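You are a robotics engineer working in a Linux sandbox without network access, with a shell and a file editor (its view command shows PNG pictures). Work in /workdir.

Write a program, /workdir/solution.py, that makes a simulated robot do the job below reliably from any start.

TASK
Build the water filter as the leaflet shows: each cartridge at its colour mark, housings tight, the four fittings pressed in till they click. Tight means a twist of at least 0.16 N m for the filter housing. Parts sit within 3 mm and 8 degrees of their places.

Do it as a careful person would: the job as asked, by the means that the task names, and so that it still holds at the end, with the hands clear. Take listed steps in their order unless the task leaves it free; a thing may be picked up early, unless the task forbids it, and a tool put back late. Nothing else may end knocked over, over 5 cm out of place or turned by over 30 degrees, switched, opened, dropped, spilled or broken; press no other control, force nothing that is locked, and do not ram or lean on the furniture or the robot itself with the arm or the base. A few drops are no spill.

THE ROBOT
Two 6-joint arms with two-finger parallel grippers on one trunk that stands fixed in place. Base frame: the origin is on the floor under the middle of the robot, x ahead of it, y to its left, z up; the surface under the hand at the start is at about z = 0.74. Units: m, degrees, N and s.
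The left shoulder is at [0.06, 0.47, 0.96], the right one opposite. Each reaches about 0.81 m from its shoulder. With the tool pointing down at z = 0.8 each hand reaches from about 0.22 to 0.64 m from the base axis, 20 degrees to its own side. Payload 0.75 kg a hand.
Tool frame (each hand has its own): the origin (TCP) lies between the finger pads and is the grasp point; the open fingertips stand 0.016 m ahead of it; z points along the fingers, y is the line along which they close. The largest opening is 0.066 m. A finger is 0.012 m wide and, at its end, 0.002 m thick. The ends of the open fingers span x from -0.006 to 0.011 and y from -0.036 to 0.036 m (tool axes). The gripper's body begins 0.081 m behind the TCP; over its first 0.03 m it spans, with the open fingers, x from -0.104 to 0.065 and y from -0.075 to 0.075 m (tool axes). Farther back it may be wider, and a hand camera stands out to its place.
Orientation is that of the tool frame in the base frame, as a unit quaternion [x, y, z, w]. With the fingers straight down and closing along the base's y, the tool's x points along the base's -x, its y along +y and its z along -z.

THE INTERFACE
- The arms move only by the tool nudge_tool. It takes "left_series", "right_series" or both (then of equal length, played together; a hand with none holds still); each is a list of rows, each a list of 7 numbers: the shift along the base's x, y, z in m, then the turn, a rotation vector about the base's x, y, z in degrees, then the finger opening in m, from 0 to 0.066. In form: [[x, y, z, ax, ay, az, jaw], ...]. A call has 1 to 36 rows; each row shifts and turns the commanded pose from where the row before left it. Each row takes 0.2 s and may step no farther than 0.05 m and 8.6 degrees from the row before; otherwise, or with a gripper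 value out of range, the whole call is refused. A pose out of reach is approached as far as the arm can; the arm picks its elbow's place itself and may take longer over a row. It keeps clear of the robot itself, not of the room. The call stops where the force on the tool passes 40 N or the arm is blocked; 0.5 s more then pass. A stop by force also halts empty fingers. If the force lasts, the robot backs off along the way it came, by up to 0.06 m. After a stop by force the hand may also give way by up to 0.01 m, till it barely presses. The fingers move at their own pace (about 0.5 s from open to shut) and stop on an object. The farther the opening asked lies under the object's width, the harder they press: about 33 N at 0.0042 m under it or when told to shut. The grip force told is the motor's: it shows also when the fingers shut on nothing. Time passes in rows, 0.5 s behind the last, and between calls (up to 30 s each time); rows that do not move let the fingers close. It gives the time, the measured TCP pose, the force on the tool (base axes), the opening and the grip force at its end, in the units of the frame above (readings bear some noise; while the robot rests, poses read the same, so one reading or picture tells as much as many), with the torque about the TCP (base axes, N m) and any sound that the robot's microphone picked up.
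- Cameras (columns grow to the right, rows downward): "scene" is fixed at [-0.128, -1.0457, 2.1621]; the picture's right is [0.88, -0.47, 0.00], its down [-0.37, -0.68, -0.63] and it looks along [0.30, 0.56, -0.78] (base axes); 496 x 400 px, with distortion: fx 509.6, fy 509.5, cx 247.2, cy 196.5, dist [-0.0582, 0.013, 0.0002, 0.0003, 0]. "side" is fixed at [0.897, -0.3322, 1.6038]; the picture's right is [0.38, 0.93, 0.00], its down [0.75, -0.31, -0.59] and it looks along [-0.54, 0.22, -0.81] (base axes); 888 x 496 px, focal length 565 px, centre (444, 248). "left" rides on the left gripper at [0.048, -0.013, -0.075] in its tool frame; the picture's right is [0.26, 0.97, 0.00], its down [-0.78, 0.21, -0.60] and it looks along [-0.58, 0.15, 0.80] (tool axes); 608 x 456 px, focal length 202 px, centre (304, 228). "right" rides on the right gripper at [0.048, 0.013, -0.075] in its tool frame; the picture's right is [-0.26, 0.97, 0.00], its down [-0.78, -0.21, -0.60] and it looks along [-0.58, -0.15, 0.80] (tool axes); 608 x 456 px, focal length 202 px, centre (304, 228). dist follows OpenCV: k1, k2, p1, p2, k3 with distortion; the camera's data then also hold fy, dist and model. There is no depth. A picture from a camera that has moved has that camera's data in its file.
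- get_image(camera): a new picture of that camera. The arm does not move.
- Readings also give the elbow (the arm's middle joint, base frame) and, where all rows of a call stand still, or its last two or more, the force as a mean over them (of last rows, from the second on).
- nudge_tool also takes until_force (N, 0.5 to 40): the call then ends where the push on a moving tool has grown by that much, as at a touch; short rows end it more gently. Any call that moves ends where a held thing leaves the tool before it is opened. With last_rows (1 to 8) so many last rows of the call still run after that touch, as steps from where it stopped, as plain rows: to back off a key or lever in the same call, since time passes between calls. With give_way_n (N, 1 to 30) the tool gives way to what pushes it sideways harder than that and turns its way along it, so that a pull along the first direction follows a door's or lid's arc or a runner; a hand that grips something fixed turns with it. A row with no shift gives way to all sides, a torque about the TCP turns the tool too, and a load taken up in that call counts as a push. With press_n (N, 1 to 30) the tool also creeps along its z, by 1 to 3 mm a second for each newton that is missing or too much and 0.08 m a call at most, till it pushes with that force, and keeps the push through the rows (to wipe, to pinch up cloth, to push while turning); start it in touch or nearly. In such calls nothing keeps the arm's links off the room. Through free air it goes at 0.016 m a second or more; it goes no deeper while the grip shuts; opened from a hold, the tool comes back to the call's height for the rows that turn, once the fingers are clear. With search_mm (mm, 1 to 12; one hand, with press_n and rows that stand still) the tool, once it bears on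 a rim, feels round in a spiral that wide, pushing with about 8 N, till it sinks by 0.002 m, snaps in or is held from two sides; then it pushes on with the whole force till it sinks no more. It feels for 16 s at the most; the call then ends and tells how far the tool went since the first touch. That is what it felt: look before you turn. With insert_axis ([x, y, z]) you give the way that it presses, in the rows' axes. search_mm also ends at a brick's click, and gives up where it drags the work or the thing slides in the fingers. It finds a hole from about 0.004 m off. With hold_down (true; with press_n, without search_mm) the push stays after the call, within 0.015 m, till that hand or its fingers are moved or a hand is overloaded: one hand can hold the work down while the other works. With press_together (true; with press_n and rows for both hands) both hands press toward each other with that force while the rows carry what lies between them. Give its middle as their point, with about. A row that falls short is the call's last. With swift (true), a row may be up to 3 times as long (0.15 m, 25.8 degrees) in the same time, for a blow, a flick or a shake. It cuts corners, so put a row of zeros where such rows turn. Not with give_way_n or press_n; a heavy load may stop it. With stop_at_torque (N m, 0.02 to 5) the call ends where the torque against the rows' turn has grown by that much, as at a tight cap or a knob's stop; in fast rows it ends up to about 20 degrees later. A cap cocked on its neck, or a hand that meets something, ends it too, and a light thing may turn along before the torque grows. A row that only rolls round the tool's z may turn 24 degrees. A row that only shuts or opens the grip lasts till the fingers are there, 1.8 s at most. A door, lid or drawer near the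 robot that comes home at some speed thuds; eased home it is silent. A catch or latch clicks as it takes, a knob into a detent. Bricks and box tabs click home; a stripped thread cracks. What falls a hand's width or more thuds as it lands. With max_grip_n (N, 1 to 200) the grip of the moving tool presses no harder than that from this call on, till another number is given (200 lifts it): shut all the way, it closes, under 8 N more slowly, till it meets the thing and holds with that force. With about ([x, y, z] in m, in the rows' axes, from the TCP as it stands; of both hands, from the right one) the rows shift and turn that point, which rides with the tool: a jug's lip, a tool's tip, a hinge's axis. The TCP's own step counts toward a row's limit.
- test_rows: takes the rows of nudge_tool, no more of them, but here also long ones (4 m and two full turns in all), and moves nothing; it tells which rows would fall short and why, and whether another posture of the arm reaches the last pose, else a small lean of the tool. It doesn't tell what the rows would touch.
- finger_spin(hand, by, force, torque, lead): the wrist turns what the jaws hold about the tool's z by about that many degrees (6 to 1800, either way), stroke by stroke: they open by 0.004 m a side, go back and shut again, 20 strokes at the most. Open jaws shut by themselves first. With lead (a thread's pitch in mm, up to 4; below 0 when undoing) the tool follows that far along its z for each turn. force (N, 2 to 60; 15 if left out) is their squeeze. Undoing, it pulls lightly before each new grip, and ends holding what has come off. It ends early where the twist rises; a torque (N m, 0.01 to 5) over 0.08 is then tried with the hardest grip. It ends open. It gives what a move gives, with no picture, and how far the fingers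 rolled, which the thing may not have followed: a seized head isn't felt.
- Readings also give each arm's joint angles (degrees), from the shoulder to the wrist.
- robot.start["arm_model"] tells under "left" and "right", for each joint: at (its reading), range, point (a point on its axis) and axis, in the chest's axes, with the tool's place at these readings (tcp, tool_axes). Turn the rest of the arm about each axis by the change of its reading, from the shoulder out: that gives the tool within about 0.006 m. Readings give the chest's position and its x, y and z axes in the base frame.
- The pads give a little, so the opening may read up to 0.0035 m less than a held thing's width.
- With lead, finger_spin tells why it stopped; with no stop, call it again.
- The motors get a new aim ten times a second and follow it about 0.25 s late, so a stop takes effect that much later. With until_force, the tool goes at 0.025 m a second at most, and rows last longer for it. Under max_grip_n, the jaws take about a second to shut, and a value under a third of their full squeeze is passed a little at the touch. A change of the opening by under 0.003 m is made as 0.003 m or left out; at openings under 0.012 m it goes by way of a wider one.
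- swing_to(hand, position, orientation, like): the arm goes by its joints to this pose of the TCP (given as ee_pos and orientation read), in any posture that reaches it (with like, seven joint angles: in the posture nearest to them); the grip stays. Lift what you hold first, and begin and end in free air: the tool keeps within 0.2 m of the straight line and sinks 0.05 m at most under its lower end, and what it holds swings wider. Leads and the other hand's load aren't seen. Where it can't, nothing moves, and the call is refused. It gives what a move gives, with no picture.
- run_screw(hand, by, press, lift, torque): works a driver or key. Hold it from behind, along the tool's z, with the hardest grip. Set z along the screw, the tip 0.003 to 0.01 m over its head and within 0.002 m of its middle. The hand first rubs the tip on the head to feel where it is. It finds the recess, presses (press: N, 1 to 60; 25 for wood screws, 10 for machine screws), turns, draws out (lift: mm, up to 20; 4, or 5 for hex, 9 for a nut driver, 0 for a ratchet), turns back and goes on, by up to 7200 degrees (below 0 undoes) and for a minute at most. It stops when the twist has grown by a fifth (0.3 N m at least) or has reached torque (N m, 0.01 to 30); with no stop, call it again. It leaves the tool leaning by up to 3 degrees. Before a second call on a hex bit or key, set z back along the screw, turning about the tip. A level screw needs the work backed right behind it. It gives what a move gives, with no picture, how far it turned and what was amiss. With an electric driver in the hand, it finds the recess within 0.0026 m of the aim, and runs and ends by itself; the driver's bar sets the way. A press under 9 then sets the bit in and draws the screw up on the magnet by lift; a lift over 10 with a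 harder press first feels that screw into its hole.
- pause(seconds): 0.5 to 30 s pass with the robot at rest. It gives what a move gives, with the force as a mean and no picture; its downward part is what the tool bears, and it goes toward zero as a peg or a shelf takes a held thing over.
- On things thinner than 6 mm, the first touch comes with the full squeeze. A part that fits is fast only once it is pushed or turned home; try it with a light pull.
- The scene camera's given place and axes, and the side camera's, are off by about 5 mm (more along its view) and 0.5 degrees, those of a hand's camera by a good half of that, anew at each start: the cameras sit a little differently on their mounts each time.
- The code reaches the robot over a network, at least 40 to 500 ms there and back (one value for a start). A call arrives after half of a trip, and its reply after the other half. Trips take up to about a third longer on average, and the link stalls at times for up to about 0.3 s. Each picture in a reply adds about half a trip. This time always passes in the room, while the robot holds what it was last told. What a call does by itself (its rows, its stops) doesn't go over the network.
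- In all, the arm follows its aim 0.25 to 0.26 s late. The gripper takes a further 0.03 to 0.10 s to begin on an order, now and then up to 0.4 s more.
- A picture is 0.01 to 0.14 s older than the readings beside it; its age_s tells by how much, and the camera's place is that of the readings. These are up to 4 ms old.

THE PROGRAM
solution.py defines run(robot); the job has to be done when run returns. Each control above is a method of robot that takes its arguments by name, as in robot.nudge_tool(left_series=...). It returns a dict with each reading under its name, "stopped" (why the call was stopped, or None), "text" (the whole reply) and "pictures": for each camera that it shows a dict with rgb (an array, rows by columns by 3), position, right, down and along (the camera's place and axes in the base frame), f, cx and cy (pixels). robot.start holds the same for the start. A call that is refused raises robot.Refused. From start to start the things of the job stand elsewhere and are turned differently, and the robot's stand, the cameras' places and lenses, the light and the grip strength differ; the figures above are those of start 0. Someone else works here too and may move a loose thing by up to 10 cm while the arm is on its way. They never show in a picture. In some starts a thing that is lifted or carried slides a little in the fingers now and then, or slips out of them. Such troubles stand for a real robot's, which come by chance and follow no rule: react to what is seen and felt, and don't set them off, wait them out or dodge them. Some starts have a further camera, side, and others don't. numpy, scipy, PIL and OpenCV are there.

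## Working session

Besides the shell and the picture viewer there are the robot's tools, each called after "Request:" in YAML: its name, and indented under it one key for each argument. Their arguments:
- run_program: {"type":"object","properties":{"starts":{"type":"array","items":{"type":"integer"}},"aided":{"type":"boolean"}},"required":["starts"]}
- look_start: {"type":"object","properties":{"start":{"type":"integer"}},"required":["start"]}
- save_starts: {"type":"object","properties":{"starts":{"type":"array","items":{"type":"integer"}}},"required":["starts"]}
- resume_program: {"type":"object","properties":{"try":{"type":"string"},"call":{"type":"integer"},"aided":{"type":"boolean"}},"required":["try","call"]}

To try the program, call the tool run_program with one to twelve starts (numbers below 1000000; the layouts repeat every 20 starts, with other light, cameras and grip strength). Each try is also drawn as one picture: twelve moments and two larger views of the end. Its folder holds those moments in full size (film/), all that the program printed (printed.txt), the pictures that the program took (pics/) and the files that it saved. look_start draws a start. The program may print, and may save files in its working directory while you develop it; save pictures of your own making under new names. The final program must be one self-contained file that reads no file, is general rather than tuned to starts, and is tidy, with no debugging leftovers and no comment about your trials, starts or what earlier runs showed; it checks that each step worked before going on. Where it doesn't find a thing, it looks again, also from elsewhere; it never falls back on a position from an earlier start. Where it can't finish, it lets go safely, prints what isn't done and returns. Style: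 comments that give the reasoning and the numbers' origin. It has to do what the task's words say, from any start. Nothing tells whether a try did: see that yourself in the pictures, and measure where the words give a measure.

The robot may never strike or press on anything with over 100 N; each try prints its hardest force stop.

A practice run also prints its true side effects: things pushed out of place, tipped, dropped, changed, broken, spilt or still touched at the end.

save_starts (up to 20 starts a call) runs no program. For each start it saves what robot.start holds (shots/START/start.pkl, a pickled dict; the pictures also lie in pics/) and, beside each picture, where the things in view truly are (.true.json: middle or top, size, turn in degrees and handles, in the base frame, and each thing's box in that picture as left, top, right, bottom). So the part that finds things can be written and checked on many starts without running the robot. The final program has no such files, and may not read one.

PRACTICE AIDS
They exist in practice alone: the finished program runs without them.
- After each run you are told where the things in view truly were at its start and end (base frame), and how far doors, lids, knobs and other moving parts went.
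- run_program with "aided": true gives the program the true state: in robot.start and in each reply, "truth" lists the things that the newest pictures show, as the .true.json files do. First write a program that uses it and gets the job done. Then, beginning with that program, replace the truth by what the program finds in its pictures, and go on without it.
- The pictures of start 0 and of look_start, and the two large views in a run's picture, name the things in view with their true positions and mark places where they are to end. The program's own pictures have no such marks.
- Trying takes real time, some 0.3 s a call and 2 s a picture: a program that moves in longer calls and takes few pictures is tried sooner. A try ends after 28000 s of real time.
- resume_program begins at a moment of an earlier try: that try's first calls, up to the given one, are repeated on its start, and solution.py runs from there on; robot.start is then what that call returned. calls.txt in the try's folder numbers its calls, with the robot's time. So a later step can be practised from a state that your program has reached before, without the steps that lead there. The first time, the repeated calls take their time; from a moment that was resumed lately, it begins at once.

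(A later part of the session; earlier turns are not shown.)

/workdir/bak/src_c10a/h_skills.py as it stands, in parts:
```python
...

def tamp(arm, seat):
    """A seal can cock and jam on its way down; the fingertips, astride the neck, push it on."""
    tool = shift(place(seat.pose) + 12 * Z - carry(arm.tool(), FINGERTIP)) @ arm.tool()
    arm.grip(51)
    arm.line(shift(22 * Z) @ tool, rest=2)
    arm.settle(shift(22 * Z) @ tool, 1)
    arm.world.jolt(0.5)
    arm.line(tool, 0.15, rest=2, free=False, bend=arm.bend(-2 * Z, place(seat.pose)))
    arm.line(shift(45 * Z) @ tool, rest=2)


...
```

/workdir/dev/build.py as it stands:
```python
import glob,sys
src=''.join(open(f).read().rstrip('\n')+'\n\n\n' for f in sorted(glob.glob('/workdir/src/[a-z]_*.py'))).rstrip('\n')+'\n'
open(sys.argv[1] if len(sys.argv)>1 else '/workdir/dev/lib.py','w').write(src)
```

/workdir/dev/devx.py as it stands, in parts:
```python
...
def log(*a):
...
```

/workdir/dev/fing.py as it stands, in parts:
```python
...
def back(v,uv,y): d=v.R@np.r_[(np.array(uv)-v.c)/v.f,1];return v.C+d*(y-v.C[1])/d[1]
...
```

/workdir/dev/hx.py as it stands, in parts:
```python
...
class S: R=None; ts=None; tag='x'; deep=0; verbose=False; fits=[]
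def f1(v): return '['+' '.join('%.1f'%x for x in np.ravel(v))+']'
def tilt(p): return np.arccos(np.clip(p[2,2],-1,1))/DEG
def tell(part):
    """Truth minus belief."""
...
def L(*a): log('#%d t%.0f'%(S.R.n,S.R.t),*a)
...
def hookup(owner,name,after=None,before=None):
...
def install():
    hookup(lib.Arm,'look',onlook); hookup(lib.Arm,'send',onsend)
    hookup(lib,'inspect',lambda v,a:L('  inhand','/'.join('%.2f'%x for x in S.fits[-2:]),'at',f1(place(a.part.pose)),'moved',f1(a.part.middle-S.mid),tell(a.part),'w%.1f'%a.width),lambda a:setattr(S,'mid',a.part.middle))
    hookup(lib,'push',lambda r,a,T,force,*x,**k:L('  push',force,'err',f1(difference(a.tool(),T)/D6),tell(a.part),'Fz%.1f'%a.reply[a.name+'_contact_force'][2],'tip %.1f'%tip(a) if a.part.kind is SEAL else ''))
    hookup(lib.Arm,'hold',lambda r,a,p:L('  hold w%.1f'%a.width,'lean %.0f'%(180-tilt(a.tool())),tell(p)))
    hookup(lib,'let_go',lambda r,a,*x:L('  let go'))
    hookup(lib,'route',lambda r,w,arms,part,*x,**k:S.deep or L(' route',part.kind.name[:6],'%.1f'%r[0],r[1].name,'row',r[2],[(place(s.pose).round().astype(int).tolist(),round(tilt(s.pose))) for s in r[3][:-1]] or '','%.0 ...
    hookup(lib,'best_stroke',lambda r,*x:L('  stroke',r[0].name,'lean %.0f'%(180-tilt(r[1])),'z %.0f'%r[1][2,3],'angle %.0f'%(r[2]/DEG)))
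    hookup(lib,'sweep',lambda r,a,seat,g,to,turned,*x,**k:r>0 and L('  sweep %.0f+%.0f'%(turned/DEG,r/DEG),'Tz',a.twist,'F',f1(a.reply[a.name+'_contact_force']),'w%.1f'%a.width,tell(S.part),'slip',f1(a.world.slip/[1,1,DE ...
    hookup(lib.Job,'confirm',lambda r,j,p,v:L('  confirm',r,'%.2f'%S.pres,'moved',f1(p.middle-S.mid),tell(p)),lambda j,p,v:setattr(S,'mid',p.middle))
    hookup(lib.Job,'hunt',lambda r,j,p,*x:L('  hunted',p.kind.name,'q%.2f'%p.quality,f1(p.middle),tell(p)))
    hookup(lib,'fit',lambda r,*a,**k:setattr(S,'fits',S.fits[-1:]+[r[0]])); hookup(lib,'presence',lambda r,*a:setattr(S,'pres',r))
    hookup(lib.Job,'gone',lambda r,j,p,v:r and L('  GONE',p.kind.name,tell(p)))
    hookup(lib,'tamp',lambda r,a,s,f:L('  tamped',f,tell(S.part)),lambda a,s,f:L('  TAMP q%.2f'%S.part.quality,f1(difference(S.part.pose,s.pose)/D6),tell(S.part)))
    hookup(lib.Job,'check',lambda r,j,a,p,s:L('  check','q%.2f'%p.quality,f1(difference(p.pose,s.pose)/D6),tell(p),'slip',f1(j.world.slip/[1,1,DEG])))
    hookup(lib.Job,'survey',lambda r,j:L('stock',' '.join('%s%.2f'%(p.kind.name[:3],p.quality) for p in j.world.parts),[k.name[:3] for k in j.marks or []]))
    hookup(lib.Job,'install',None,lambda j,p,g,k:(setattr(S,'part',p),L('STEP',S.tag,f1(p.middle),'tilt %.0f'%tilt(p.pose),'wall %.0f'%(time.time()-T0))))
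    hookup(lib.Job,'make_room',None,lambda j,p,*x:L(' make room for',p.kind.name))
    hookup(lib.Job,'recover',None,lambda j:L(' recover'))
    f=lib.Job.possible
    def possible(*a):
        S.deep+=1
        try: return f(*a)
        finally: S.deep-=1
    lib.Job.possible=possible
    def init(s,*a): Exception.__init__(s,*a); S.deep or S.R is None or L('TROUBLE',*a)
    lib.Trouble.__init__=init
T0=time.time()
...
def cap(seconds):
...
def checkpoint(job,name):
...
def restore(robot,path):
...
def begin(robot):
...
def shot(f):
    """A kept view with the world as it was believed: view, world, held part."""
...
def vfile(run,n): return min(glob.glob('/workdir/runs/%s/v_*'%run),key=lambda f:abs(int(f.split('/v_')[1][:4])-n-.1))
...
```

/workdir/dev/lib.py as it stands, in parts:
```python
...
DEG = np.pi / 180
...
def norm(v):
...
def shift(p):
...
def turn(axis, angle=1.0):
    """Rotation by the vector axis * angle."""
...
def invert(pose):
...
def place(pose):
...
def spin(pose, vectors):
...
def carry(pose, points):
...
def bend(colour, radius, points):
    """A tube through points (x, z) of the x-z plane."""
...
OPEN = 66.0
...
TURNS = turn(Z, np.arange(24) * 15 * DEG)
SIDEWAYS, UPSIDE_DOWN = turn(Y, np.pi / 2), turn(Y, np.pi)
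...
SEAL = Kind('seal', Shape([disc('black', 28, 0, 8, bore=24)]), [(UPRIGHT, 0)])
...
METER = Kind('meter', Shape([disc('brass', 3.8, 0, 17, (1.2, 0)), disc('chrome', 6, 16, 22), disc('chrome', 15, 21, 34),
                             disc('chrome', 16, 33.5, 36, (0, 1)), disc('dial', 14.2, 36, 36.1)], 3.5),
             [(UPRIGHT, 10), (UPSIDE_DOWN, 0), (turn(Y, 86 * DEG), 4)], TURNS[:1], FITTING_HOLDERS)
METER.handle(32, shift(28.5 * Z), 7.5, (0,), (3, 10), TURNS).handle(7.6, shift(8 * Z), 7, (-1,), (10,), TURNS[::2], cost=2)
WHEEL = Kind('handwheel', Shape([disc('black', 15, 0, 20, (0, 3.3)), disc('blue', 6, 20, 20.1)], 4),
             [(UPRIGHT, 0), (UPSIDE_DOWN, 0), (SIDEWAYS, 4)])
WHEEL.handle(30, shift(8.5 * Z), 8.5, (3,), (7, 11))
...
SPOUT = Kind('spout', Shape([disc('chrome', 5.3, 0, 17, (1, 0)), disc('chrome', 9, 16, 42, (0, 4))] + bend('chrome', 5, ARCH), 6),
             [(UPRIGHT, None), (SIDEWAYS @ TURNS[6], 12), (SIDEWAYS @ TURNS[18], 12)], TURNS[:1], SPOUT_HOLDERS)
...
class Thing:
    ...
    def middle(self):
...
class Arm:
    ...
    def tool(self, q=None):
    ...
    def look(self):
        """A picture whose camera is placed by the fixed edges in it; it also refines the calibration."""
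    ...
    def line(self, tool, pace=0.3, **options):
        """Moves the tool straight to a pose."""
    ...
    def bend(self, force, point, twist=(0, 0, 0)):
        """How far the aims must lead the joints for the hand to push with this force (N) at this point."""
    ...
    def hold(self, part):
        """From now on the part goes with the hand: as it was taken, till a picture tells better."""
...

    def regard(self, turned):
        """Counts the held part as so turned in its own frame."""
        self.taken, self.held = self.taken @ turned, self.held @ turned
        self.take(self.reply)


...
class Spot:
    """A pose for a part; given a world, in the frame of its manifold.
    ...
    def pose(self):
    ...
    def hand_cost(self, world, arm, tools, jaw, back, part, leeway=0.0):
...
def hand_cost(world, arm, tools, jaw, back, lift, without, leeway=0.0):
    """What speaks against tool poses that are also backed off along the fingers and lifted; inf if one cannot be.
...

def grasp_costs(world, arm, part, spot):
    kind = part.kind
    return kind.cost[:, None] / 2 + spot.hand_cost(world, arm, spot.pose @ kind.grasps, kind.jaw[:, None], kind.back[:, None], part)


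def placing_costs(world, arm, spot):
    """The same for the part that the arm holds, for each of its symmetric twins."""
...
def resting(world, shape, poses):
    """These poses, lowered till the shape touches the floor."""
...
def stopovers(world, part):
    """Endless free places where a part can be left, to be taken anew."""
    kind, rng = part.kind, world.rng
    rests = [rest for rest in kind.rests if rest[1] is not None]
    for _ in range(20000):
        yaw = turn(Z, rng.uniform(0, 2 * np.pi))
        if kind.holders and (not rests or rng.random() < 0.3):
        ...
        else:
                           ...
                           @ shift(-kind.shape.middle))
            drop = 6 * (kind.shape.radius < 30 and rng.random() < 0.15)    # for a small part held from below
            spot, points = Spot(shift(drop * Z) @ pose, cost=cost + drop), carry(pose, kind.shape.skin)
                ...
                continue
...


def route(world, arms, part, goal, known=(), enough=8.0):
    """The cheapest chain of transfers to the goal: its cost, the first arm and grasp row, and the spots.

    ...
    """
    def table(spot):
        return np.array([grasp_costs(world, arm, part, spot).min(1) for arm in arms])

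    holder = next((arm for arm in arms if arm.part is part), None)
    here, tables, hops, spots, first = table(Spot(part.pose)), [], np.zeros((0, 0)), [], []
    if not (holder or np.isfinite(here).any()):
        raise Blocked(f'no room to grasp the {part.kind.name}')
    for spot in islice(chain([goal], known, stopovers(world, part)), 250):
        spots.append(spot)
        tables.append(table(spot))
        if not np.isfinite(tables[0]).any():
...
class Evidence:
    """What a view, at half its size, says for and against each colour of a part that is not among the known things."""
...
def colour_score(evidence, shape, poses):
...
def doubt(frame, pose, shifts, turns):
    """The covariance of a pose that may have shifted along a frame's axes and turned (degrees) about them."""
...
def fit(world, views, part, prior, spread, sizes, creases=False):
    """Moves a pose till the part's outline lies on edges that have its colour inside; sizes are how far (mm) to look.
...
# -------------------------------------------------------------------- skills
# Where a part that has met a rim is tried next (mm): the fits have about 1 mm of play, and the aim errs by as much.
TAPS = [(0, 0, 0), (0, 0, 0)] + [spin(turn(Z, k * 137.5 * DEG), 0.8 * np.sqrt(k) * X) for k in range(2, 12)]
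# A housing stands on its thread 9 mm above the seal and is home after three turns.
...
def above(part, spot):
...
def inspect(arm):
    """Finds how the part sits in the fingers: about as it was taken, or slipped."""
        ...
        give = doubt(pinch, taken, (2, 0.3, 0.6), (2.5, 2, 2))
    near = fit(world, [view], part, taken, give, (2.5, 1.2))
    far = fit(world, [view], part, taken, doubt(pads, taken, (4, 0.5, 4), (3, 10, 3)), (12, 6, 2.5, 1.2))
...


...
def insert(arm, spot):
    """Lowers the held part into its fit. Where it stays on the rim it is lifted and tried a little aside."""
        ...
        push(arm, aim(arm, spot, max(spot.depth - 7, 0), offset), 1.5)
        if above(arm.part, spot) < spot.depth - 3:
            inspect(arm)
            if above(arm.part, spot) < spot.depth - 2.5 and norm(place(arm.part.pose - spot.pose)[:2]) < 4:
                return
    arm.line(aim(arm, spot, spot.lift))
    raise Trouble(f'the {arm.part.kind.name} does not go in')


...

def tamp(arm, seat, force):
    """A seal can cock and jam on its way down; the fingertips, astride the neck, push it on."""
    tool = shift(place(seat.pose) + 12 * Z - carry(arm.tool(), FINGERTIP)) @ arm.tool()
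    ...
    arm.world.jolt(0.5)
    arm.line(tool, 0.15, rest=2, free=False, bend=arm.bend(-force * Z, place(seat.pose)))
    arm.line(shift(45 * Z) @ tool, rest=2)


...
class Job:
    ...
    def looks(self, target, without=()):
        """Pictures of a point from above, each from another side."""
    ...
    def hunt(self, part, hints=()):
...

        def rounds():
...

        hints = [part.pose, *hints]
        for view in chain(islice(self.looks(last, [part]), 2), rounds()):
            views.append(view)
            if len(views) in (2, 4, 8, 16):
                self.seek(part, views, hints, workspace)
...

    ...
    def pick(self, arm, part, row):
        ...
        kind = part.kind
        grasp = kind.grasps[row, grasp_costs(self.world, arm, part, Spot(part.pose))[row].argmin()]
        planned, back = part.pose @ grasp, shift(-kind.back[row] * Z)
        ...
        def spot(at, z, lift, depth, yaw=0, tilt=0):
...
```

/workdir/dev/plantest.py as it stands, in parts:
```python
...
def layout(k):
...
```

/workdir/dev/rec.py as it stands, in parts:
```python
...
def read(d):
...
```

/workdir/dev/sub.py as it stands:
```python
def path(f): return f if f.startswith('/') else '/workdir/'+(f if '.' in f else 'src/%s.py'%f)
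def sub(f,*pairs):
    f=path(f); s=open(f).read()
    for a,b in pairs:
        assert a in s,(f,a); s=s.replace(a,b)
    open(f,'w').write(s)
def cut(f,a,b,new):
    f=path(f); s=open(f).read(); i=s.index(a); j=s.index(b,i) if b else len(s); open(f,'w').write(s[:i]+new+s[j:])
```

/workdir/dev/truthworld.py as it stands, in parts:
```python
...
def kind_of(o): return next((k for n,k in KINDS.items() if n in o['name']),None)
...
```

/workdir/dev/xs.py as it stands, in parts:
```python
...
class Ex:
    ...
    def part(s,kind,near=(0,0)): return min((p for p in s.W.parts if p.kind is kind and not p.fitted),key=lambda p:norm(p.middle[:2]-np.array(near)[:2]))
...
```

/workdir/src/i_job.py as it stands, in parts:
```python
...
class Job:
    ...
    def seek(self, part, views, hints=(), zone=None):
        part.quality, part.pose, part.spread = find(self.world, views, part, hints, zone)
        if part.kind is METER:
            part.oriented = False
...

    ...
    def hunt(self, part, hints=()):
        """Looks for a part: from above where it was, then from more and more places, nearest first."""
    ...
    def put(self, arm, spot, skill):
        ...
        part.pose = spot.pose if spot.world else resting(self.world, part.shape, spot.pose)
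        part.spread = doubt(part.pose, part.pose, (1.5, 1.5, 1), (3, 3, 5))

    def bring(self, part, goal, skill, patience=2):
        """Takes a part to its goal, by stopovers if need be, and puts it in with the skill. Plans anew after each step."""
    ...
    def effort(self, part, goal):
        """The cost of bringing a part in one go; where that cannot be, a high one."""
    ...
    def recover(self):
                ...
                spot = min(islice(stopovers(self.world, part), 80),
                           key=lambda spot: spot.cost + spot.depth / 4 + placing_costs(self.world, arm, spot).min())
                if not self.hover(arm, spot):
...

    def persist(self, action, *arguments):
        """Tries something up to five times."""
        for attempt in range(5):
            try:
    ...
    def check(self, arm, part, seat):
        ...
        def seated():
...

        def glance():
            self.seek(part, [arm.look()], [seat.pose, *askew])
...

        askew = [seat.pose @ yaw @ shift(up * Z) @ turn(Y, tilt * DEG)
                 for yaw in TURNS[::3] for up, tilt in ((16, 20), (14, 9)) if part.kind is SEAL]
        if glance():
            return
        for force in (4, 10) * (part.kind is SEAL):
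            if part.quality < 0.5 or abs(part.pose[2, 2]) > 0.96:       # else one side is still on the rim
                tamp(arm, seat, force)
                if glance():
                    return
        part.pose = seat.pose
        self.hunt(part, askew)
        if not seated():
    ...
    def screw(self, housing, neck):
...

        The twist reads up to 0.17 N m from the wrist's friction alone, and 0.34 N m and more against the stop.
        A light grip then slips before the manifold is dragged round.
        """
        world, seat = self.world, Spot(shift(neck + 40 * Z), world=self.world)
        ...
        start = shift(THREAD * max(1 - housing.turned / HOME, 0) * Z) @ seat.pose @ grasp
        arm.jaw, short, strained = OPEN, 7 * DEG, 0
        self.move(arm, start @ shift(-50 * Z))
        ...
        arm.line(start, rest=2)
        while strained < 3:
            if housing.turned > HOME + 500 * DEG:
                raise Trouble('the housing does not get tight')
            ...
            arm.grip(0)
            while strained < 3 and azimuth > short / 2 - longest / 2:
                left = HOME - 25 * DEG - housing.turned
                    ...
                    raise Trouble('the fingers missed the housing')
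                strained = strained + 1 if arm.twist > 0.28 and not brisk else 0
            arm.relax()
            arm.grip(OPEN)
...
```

```bash
cd /workdir && python3 - <<'E'
import sys;sys.path.insert(0,'dev')
from sub import *
sub('d_parts',("(turn(Y, 86 * DEG), 4)]","(SIDEWAYS, 4)]"))
sub('f_plan',
("""def grasp_costs(world, arm, part, spot):
    kind = part.kind
    return kind.cost[:, None] / 2 + spot.hand_cost(world, arm, spot.pose @ kind.grasps, kind.jaw[:, None], kind.back[:, None], part)
""","""def grasp_costs(world, arm, part, spot, leeway=0.0):
    kind = part.kind
    tools = spot.pose @ kind.grasps
    return kind.cost[:, None] / 2 + spot.hand_cost(world, arm, tools, kind.jaw[:, None], kind.back[:, None], part, leeway)


def taking_costs(world, arm, part):
    \"\"\"The same where the part lies now. There is no choice of place, so a tight grasp is only dear.\"\"\"
    return np.minimum(grasp_costs(world, arm, part, Spot(part.pose)), 25 + grasp_costs(world, arm, part, Spot(part.pose), 2))
"""),
("""    here, tables, hops, spots, first = table(Spot(part.pose)), [], np.zeros((0, 0)), [], []
""","""    here = np.array([taking_costs(world, arm, part).min(1) for arm in arms])
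    tables, hops, spots, first = [], np.zeros((0, 0)), [], []
"""),
("""    def table(spot):
        return np.array([grasp_costs(world, arm, part, spot).min(1) for arm in arms])

""",""),
("tables.append(table(spot))","tables.append(np.array([grasp_costs(world, arm, part, spot).min(1) for arm in arms]))"),
("drop = 6 * (kind.shape.radius < 30 and rng.random() < 0.15)    # for a small part held from below",
 "drop = 6 * (kind.shape.middle[2] + kind.shape.radius < 50 or kind is SPOUT) * (rng.random() < 0.2)"),
)
sub('f_plan',("""            drop = 6 * (kind.shape.middle[2] + kind.shape.radius < 50 or kind is SPOUT) * (rng.random() < 0.2)
""","""            low = carry(pose, kind.shape.middle)[2] < 20                # a low part may be let fall from under the fingertips
            drop = 6 * (low and rng.random() < 0.2)
"""))
sub('i_job',("grasp_costs(self.world, arm, part, Spot(part.pose))[row].argmin()","taking_costs(self.world, arm, part)[row].argmin()"))
E
python3 dev/build.py; cat > /tmp/t17.py <<'E'
import sys;sys.path.insert(0,'/workdir/dev')
from plantest import *
for k in (0,2,9,17):
    job=layout(k); W=job.world; sp=[p for p in W.parts if p.kind is SPOUT][0]
    steps=job.steps()
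    for kind,goal,skill in steps[:14]:
        p=[p for p in W.parts if p.kind is kind and not p.fitted][0]; p.pose=goal.pose if kind is not SEAL else shift(-20.3*Z)@goal.pose; p.fitted=True
    goal=steps[14][1]
    c,a,row,spots=route(W,job.arms,sp,goal); g=SPOUT.grasps[row,0]
    a.part=sp; a.row=row; a.held=invert(g)
    S_=[s for s in islice(stopovers(W,sp),300) if not s.depth]; C=np.array([placing_costs(W,a,s).min() for s in S_])
    print(k,'row',row,'lean %.0f'%(180-tilt(goal.pose@g)),'lying spots',len(S_),'feasible',np.isfinite(C).sum(),np.sort(C)[:3])
    a.part=None
    for s in S_[:5]:
        sp.pose=resting(W,sp.shape,s.pose)
        try: c,a,row,spots=route(W,job.arms,sp,goal); print('   from',f1(sp.middle),'%.0f'%c,a.name,SPOUT.cost[row].round(1),[(round(tilt(t.pose)),t.depth) for t in spots[:-1]])
        except Blocked as e: print('   from',f1(sp.middle),e)
E
time python3 /tmp/t17.py
```

```text
0 row 159 lean 45 lying spots 81 feasible 2 [4.22 6.08  inf]
   from [131.6 320.5 9.0] no way to carry the spout to its place
   from [156.3 270.5 9.0] 53 left 5.7 [(90, 0.0), (90, 0.0)]
   from [149.3 -250.6 9.0] 8 right 5.6 []
   from [119.6 -371.3 9.0] 8 right 5.5 []
   from [104.1 -253.2 9.0] 8 right 5.5 []
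2 row 158 lean 45 lying spots 65 feasible 0 [inf inf inf]
   from [131.6 320.5 9.0] 30 left 5.7 [(90, 0.0)]
   from [156.3 270.5 9.0] 18 left 5.6 [(0, 14)]
   from [149.3 -250.6 9.0] 8 right 5.7 []
   from [119.6 -371.3 9.0] 8 right 5.7 []
   from [99.9 272.9 9.0] 54 left 5.5 [(90, 0.0), (0, 14), (0, 14)]
9 row 141 lean 60 lying spots 80 feasible 3 [0.78 0.9  3.19]
   from [131.6 320.5 9.0] 32 left 5.7 [(90, 0.0)]
   from [156.3 270.5 9.0] no way to carry the spout to its place
   from [149.3 -250.6 9.0] 16 right 5.7 [(0, 14)]
   from [119.6 -371.3 9.0] 8 right 5.7 []
   from [104.1 -253.2 9.0] 9 right 5.7 []
17 row 143 lean 60 lying spots 74 feasible 0 [inf inf inf]
   from [131.6 320.5 9.0] 41 left 5.6 [(90, 0.0), (0, 14)]
   from [156.3 270.5 9.0] no way to carry the spout to its place
   from [149.3 -250.6 9.0] 17 right 5.7 [(0, 14)]
   from [104.1 -253.2 9.0] 39 right 5.7 []
   from [99.9 272.9 9.0] 75 left 5.7 [(90, 0.0), (90, 0.0), (0, 16), (0, 16)]
real	0m32.349s
user	0m31.763s
sys	0m0.180s
```

```bash
cd /workdir && python3 - <<'E'
import sys;sys.path.insert(0,'dev')
from sub import *
cut('h_skills',"    near = fit(world, [view], part, taken, give, (2.5, 1.2))","    if part.kind is METER:",
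'''    # It may have slid down between the pads by up to some 25 mm. A free fit gains about 0.1 by chance.
    slid = shift(np.arange(0, 25, 8)[:, None] * (pads[2, 1] * pads[:3, 1] - Z)) @ taken
    fits = [fit(world, [view], part, taken, give, (2.5, 1.2))]
    fits += [fit(world, [view], part, pose, doubt(pads, pose, (2.5, 0.5, 2.5), (2, 7, 2)), (6, 2.5, 1.2)) for pose in slid]
    shares, poses, _ = map(np.array, zip(*fits))
    scores = shares + 0.3 * colour_score([Evidence(view, world, part)], part.shape, poses)
    if scores.max() > scores[0] + 0.13 and shares[scores.argmax()] > 0.28:
        part.pose = poses[scores.argmax()]
        arm.hold(part)
    elif shares[0] > 0.25 and part.kind is not SPOUT:                   # too little of the spout is in view for fine work
        part.pose, arm.held = poses[0], invert(arm.tool()) @ poses[0]
''')
sub('h_skills',
("""# Where a part that has met a rim is tried next (mm): the fits have about 1 mm of play, and the aim errs by as much.
TAPS = [(0, 0, 0), (0, 0, 0)] + [spin(turn(Z, k * 137.5 * DEG), 0.8 * np.sqrt(k) * X) for k in range(2, 12)]""",
"""# Where a part that has met a rim is tried next (mm): the fits have about 1 mm of play; the aim mostly errs by as much.
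TAPS = [(0, 0, 0)] + [spin(turn(Z, k * 137.5 * DEG), 1.05 * np.sqrt(k) * X) for k in range(20)]"""),
("""        if above(arm.part, spot) < spot.depth - 3:
            inspect(arm)
            if above(arm.part, spot) < spot.depth - 2.5 and norm(place(arm.part.pose - spot.pose)[:2]) < 4:
                return
""","""        height = above(arm.part, spot) - spot.depth
        if height > 4:                                                  # an early touch: it has slid down in the fingers
            arm.part.pose = shift(-height * Z) @ arm.part.pose
            arm.hold(arm.part)
            break
        if height < -3:
            inspect(arm)
            if above(arm.part, spot) < spot.depth - 2.5 and norm(place(arm.part.pose - spot.pose)[:2]) < 6.5:
                return
"""),
('''def tamp(arm, seat, force):
    """A seal can cock and jam on its way down; the fingertips, astride the neck, push it on."""''',
'''def tamp(arm, seat):
    """A seal can cock on its way down; the fingertips, astride the neck, push it on. Gives whether they got down."""'''),
("""bend=arm.bend(-force * Z, place(seat.pose)))
    arm.line(shift(45 * Z) @ tool, rest=2)
""","""bend=arm.bend(-5 * Z, place(seat.pose)))
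    down = place(arm.tool() - tool)[2] < 2
    arm.line(shift(45 * Z) @ tool, rest=2)
    return down
"""))
cut('i_job',"        def glance():","        part.pose = seat.pose\n        self.hunt(part, askew)",
'''        askew = [seat.pose @ yaw @ shift(up * Z) @ turn(Y, tilt * DEG)
                 for yaw in TURNS[::3] for up, tilt in ((16, 20), (14, 9)) if part.kind is SEAL]
        self.seek(part, [arm.look()], [seat.pose, *askew])
        if part.quality > 0.4 and seated():
            return
        # The neck hides most of a seated seal, so touch decides. One that is much askew still has a side on the rim.
        if part.kind is SEAL and (part.quality < 0.5 or abs(part.pose[2, 2]) > 0.94) and tamp(arm, seat):
            return
''')
sub('i_job',
("""        part.spread = doubt(part.pose, part.pose, (1.5, 1.5, 1), (3, 3, 5))
""","""        lean = 3 if spot.depth else 0.3                                 # the board pins its height and tilt
        part.spread = doubt(shift(part.middle), part.pose, (1.5, 1.5, lean / 3), (lean, lean, 5))
"""),
("key=lambda spot: spot.cost + spot.depth / 4 + placing_costs","key=lambda spot: spot.cost + 2 * spot.depth + placing_costs"),
('''"""Tries something up to five times."""
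        for attempt in range(5):''','''"""Tries something up to eight times."""
        for attempt in range(8):'''),
("""        The twist reads up to 0.17 N m from the wrist's friction alone, and 0.34 N m and more against the stop.
        A light grip then slips before the manifold is dragged round.
""","""        The twist reads up to 0.17 N m from the wrist's friction alone. Over the last 30 degrees it rises to about
        0.4 N m, and then comes a hard stop, where a light grip slips before the manifold is dragged round.
"""),
("arm.jaw, short, strained = OPEN, 7 * DEG, 0","arm.jaw, short, strain = OPEN, 7 * DEG, 0.0"),
("        while strained < 3:\n","        while strain < 0.35:\n"),
("while strained < 3 and azimuth","while strain < 0.35 and azimuth"),
("                strained = strained + 1 if arm.twist > 0.28 and not brisk else 0\n",
 "                strain = 0.0 if brisk else max(strain + arm.twist - 0.24, 0)      # single readings scatter by 0.1\n"),
)
s=open('dev/hx.py').read()
s=s.replace("lambda r,a,s,f:L('  tamped',f,tell(S.part)),lambda a,s,f:L(","lambda r,a,s:L('  tamped',r,tell(S.part)),lambda a,s:L(")
s=s.replace("""'/'.join('%.2f'%x for x in S.fits[-2:])""","""'%.2f/%.2f'%(S.fits[-5],max(S.fits[-4:]))""").replace("S.fits[-1:]+[r[0]]","S.fits[-4:]+[r[0]]")
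open('dev/hx.py','w').write(s)
E
python3 dev/build.py; grep -n 'def check' -A22 src/i_job.py; grep -h 'check q' runs/031*/log.txt runs/030*/log.txt runs/029*/log.txt| awk '{print $4}' | sort | head -30 | tr '\n' ' '; grep -h -A1 'check q' runs/03*/log.txt | grep -B1 'DONE plu' | grep check | awk '{print $4}' | tr '\n' ' '; cat > /tmp/t17.py <<'E'
import sys;sys.path.insert(0,'/workdir/dev')
from plantest import *
job=restore(None,'031_start57/ck_0.pkl'); job.__class__=Dry; job.out=[]; W=job.world
for kind,goal,skill in job.steps():
    part=min((p for p in W.parts if p.kind is kind and not p.fitted),key=lambda p:job.effort(p,goal))
    job.bring(part,goal,skill); part.pose=goal.pose; part.fitted=True
print(job.out)
E
python3 /tmp/t17.py
```

```text
290:    def check(self, arm, part, seat):
291-        """Makes sure by pictures that the part is on its seat. A seal may hang askew at the top of the neck."""
292-        def seated():
293-            return norm(part.middle - carry(seat.pose, part.shape.middle)) < 5 and abs(part.pose[2, 2]) > 0.98
294-
295-        askew = [seat.pose @ yaw @ shift(up * Z) @ turn(Y, tilt * DEG)
296-                 for yaw in TURNS[::3] for up, tilt in ((16, 20), (14, 9)) if part.kind is SEAL]
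297-        self.seek(part, [arm.look()], [seat.pose, *askew])
298-        if part.quality > 0.4 and seated():
299-            return
300-        # The neck hides most of a seated seal, so touch decides. One that is much askew still has a side on the rim.
301-        if part.kind is SEAL and (part.quality < 0.5 or abs(part.pose[2, 2]) > 0.94) and tamp(arm, seat):
302-            return
303-        part.pose = seat.pose
304-        self.hunt(part, askew)
305-        if not seated():
306-            raise Trouble(f'the {part.kind.name} does not sit right')
307-
308-    def install(self, part, goal, skill):
309-        """Brings a part to its place and makes sure that it sits there. A seal drops from the rim to the deck."""
310-        seat = Spot(shift((DECK - NECK_TOP) * Z) @ goal.local, world=self.world) if skill is hook else goal
311-        if not part.fitted:
312-            arm = self.bring(part, goal, skill)
q0.30 q0.30 q0.31 q0.33 q0.34 q0.34 q0.35 q0.35 q0.38 q0.39 q0.39 q0.40 q0.40 q0.40 q0.41 q0.44 q0.45 q0.45 q0.46 q0.46 q0.47 q0.47 q0.47 q0.48 q0.48 q0.49 q0.49 q0.50 q0.50 q0.51 q0.78 q0.47 q0.60 q0.59 q0.63 q0.64 q0.75 q0.46 q0.65 q0.58 q0.52 q0.64 q0.52 ['sea:L(3)', 'sea:L(3)', 'sea:L(4)', 'bla:L(2)', 'whi:L(1)', 'ora:L(2)', 'plu:L(7)', 'plu:L(6)', 'plu:L(8)', 'hou:L(1)', 'hou:L(2)', 'hou:R(4)', '<', 'han:R 0(2)', '>', '<', '<', 'spo:Rs(2)', '>', 'met:Rhh 90(16)', '>', 'elb:R 90s(59)', 'met:L(3)', 'spo:R(3)', 'han:R(3)']
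```

```bash
cd /workdir && cat > /tmp/t17.py <<'E'
import sys;sys.path.insert(0,'/workdir/dev')
from plantest import *
job=restore(None,'031_start57/ck_0.pkl'); job.__class__=Dry; job.out=[]; W=job.world
steps=job.steps()
for kind,goal,skill in steps[:12]:
    p=[p for p in W.parts if p.kind is kind and not p.fitted][0]; p.pose=goal.pose; p.fitted=True
el,me,sp=[[p for p in W.parts if p.kind is k][0] for k in (ELBOW,METER,SPOUT)]; allp=W.parts; a=job.arms[1]
for name,wo in (('all',[]),('nosp',[sp]),('nome',[me]),('alone',[sp,me])):
    W.parts=[p for p in allp if p not in wo]
    c=taking_costs(W,a,el).min(1); print(name,np.nonzero(np.isfinite(c))[0],c[np.isfinite(c)].round())
S_=list(islice(stopovers(W,el),250)); C=np.array([(c+grasp_costs(W,a,el,s).min(1)).min() for s in S_])
print(np.isfinite(C).sum(),[(round(C[k]),f1(place(S_[k].pose)),S_[k].cost) for k in np.argsort(C)[:6]])
G=np.array([grasp_costs(W,b,el,steps[12][1]).min(1) for b in job.arms]); print('goal',np.isfinite(G).sum(1),G.min(1))
for k in np.argsort(C)[:6]:
    el.pose=resting(W,el.shape,S_[k].pose)
    try: r=route(W,job.arms,el,steps[12][1]); print(round(r[0]),r[1].name,[(round(tilt(t.pose)),t.depth) for t in r[3][:-1]])
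    except Blocked as e: print(e)
E
python3 /tmp/t17.py
```

```text
all [] []
nosp [410 434 468 492 516] [31. 31. 33. 31. 33.]
nome [] []
alone [410 434 468 492 516] [31. 31. 33. 31. 33.]Traceback (most recent call last):
  File "/tmp/t17.py", line 12, in <module>
    print(np.isfinite(C).sum(),[(round(C[k]),f1(place(S_[k].pose)),S_[k].cost) for k in np.argsort(C)[:6]])
                                 ~~~~~^^^^^^
OverflowError: cannot convert float infinity to integer
```

```bash
cd /workdir && python3 - <<'E'
import sys;sys.path.insert(0,'dev')
from sub import *
sub('f_plan',("rng.random() < 0.2)","rng.random() < 0.4)"),("stopovers(world, part)), 250)","stopovers(world, part)), 400)"))
E
python3 dev/build.py; cat > /tmp/t17.py <<'E'
import sys;sys.path.insert(0,'/workdir/dev')
from plantest import *
for seed in range(3):
  job=restore(None,'031_start57/ck_0.pkl'); job.__class__=Dry; job.out=[]; W=job.world; W.rng=np.random.default_rng(seed); t=time.time()
  for n,(kind,goal,skill) in enumerate(job.steps()):
    part=min((p for p in W.parts if p.kind is kind and not p.fitted),key=lambda p:job.effort(p,goal))
    if n>11: job.bring(part,goal,skill)
    part.pose=goal.pose; part.fitted=True
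  print(job.out,time.time()-t)
E
python3 /tmp/t17.py & (cd dev; python3 plantest.py 3 7 9 13 15 16 18 19); wait
```

```text
3 7s bla:L 0(11) plu:Lh(15) hou:R(4)/r75@40 hou:L(2)/l60@45 hou:L 0(7)/r120@35 elb:R 90h(17)
7 9s plu:L 90(20) hou:L(1)/l210@0 hou:L(1)/l210@10 hou:R(4)/l135@25 elb:R 90sh(29)
9 7s plu:Lh(16) hou:L(2)/l90@40 hou:L(2)/l135@35 hou:R(4)/r30@45 elb:L 90hh(28) met:Rh(9)
13 9s plu:L 90(26) hou:L(1)/l135@30 hou:L(2)/l210@0 hou:R(2)/l90@35 elb:R 90h(22) met:Rh(8)
15 12s hou:L(2)/l135@35 hou:R 0(10)/l210@0 hou:L 91(14)/l90@35 elb:R 90h(19) met:Rh(35)
16 11s plu:L(38) hou:L(1)/l120@30 hou:L(2)/l210@5 hou:R(3)/r75@40 elb:Rhh(19) met:R 90h(22)
18 12s ora:L 0(8) plu:Lh(17) hou:L(4)/r45@45 hou:L 91(15)/l90@40 hou:R(6)/r90@40 elb:L 90 90(28) met:R 90h(53)
19 8s ora:L 0(6) plu:Lh(16) hou:R(3)/r45@45 hou:L(1)/l90@40 hou:L 0(7)/r90@40 elb:R 90s(25) met:Rh(8)
['<', 'han:R 0(2)', '>', '<', 'spo:Rs(2)', '>', 'elb:R 90s(58)', 'met:Rh(11)', 'spo:Rs(11)', 'han:R(2)'] 43.75603270530701
['<', 'spo:Rs(2)', '>', 'elb:R 90s(55)', 'met:Rhh(16)', 'spo:Rh(10)', 'han:R(2)'] 17.20117211341858
['<', 'spo:Rs(3)', '>', 'elb:R 90 90s(61)', 'met:Rh(12)', 'spo:R(3)', 'han:R(2)'] 22.280827045440674
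```

```bash
cd /workdir && cat >> dev/hx.py <<'E'
def whole(robot,seconds):
    """The real run(), logged."""
    install(); cap(seconds); S.count=0; S.tag='survey'
    def before(j,kind,*a): S.tag='%s%d'%(kind.name[:3],S.count); S.t0=S.R.t
    def after(r,j,*a):
        S.count+=1
        if S.count<=16 or S.R.t>S.t0: L('DONE',S.tag,'in %.0f'%(S.R.t-S.t0)); checkpoint(j,str(S.count))
    hookup(lib.Job,'do',after,before); hookup(lib.Job,'survey',lambda r,j:checkpoint(j,'0'))
    lib.print=lambda *a:(L('PRINT',*a),print(*a))
    try: lib.run(begin(robot))
    except Late: L('LATE')
    except Exception: L('ABORT',traceback.format_exc())
    L('END cpu %.0f wall %.0f'%(time.process_time(),time.time()-T0))
E
cat > solution.py <<'E'
import sys;sys.path.insert(0,'/workdir/dev')
from hx import *
def run(robot):
    whole(robot,5700)
E
cat > dev/sum.sh <<'E'
#!/bin/bash
for d in /workdir/runs/$1_start*; do echo "== ${d##*start}: $(grep -h 'DONE\|FAILED\|TROUBLE\|LATE\|END\|ABORT\|TAMP\|PRINT\|GONE\|pop\|STOP' $d/log.txt | sed 's/^\(#[0-9]*\) t[0-9]* *\(TROUBLE\|GONE\|sent\)/x y \1/' | cut -d' ' -f3- | sed 's/DONE //; s/ in \([0-9]*\)$/:\1/; s/ *TAMP.*/T/; s/ the / /' | cut -c1-70 | tr '\n' ' ')"; done
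E
chmod +x dev/sum.sh; cat > /tmp/smoke.py <<'E'
import sys;sys.path.insert(0,'/workdir/dev')
from hx import *
for run,n in (('031_start51',114),('031_start57',66),('031_start56',88),('031_start56',122),('031_start41',165)):
    v,W,p=shot(vfile(run,n))
    class A: pass
    a=A(); a.part,a.world,a.row=p,W,0; a.holds=lambda w:True; a.look=lambda:v; a.tool=lambda:v.tool; a.taken=a.held=invert(v.tool)@p.pose; a.hold=lambda p:print('  far'); a.regard=lambda t:0
    m=p.middle; t=time.time(); inspect(a); o=min((o for o in v.things if kind_of(o) is p.kind),key=lambda o:norm(o['p']-m))
    print(run,n,p.kind.name,f1(p.middle-m),f1(o['p']-p.middle),o['tilt'],'%.0f'%tilt(p.pose),'%.1fs'%(time.time()-t))
E
python3 /tmp/smoke.py
```

```text
031_start51 114 housing [0.0 0.0 0.0] [-0.6 0.6 -24.0] 2 1 0.3s
  far
031_start57 66 spout [1.8 0.3 -15.1] [-11.5 0.7 2.6] 11 13 0.7s
031_start56 88 meter [-0.1 0.2 0.3] [0.7 0.4 0.5] 180 179 0.2s
031_start56 122 meter [-0.3 -0.1 -0.3] [-3.8 -1.3 -0.8] 2 1 0.1s
031_start41 165 seal [-0.1 0.3 -0.3] [-0.9 -0.8 -0.5] 19 18 0.2s
```

```bash
cd /workdir && python3 - <<'E'
import sys;sys.path.insert(0,'dev')
from sub import *
sub('i_job',("""        hints = [part.pose, *hints]
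        for view in chain(islice(self.looks(last, [part]), 2), rounds()):
            views.append(view)
            if len(views) in (2, 4, 8, 16):""","""        hints, close = [part.pose, *hints], 4 if part.kind is SPOUT else 2       # its thin chrome takes more pictures
        for view in chain(islice(self.looks(last, [part]), close), rounds()):
            views.append(view)
            if len(views) in (close, 4, 8, 16):"""))
sub('h_skills',("""        part.pose = poses[scores.argmax()]
        arm.hold(part)
""","""        arm.slid(poses[scores.argmax()])
"""),("""            arm.part.pose = shift(-height * Z) @ arm.part.pose
            arm.hold(arm.part)
""","""            arm.slid(shift(-height * Z) @ arm.part.pose)
"""))
sub('e_arm',("""    def regard(self""","""    def slid(self, pose):
        \"\"\"The held part turns out to be here. The spout's round tube may then have rolled in the pads, too.\"\"\"
        self.part.pose = pose
        self.part.oriented &= self.part.kind is not SPOUT
        self.hold(self.part)

    def regard(self"""))
E
python3 dev/build.py; python3 -c "
import sys;sys.path.insert(0,'dev')
import hx; hx.install(); print('ok')"
```

```text
ok
```

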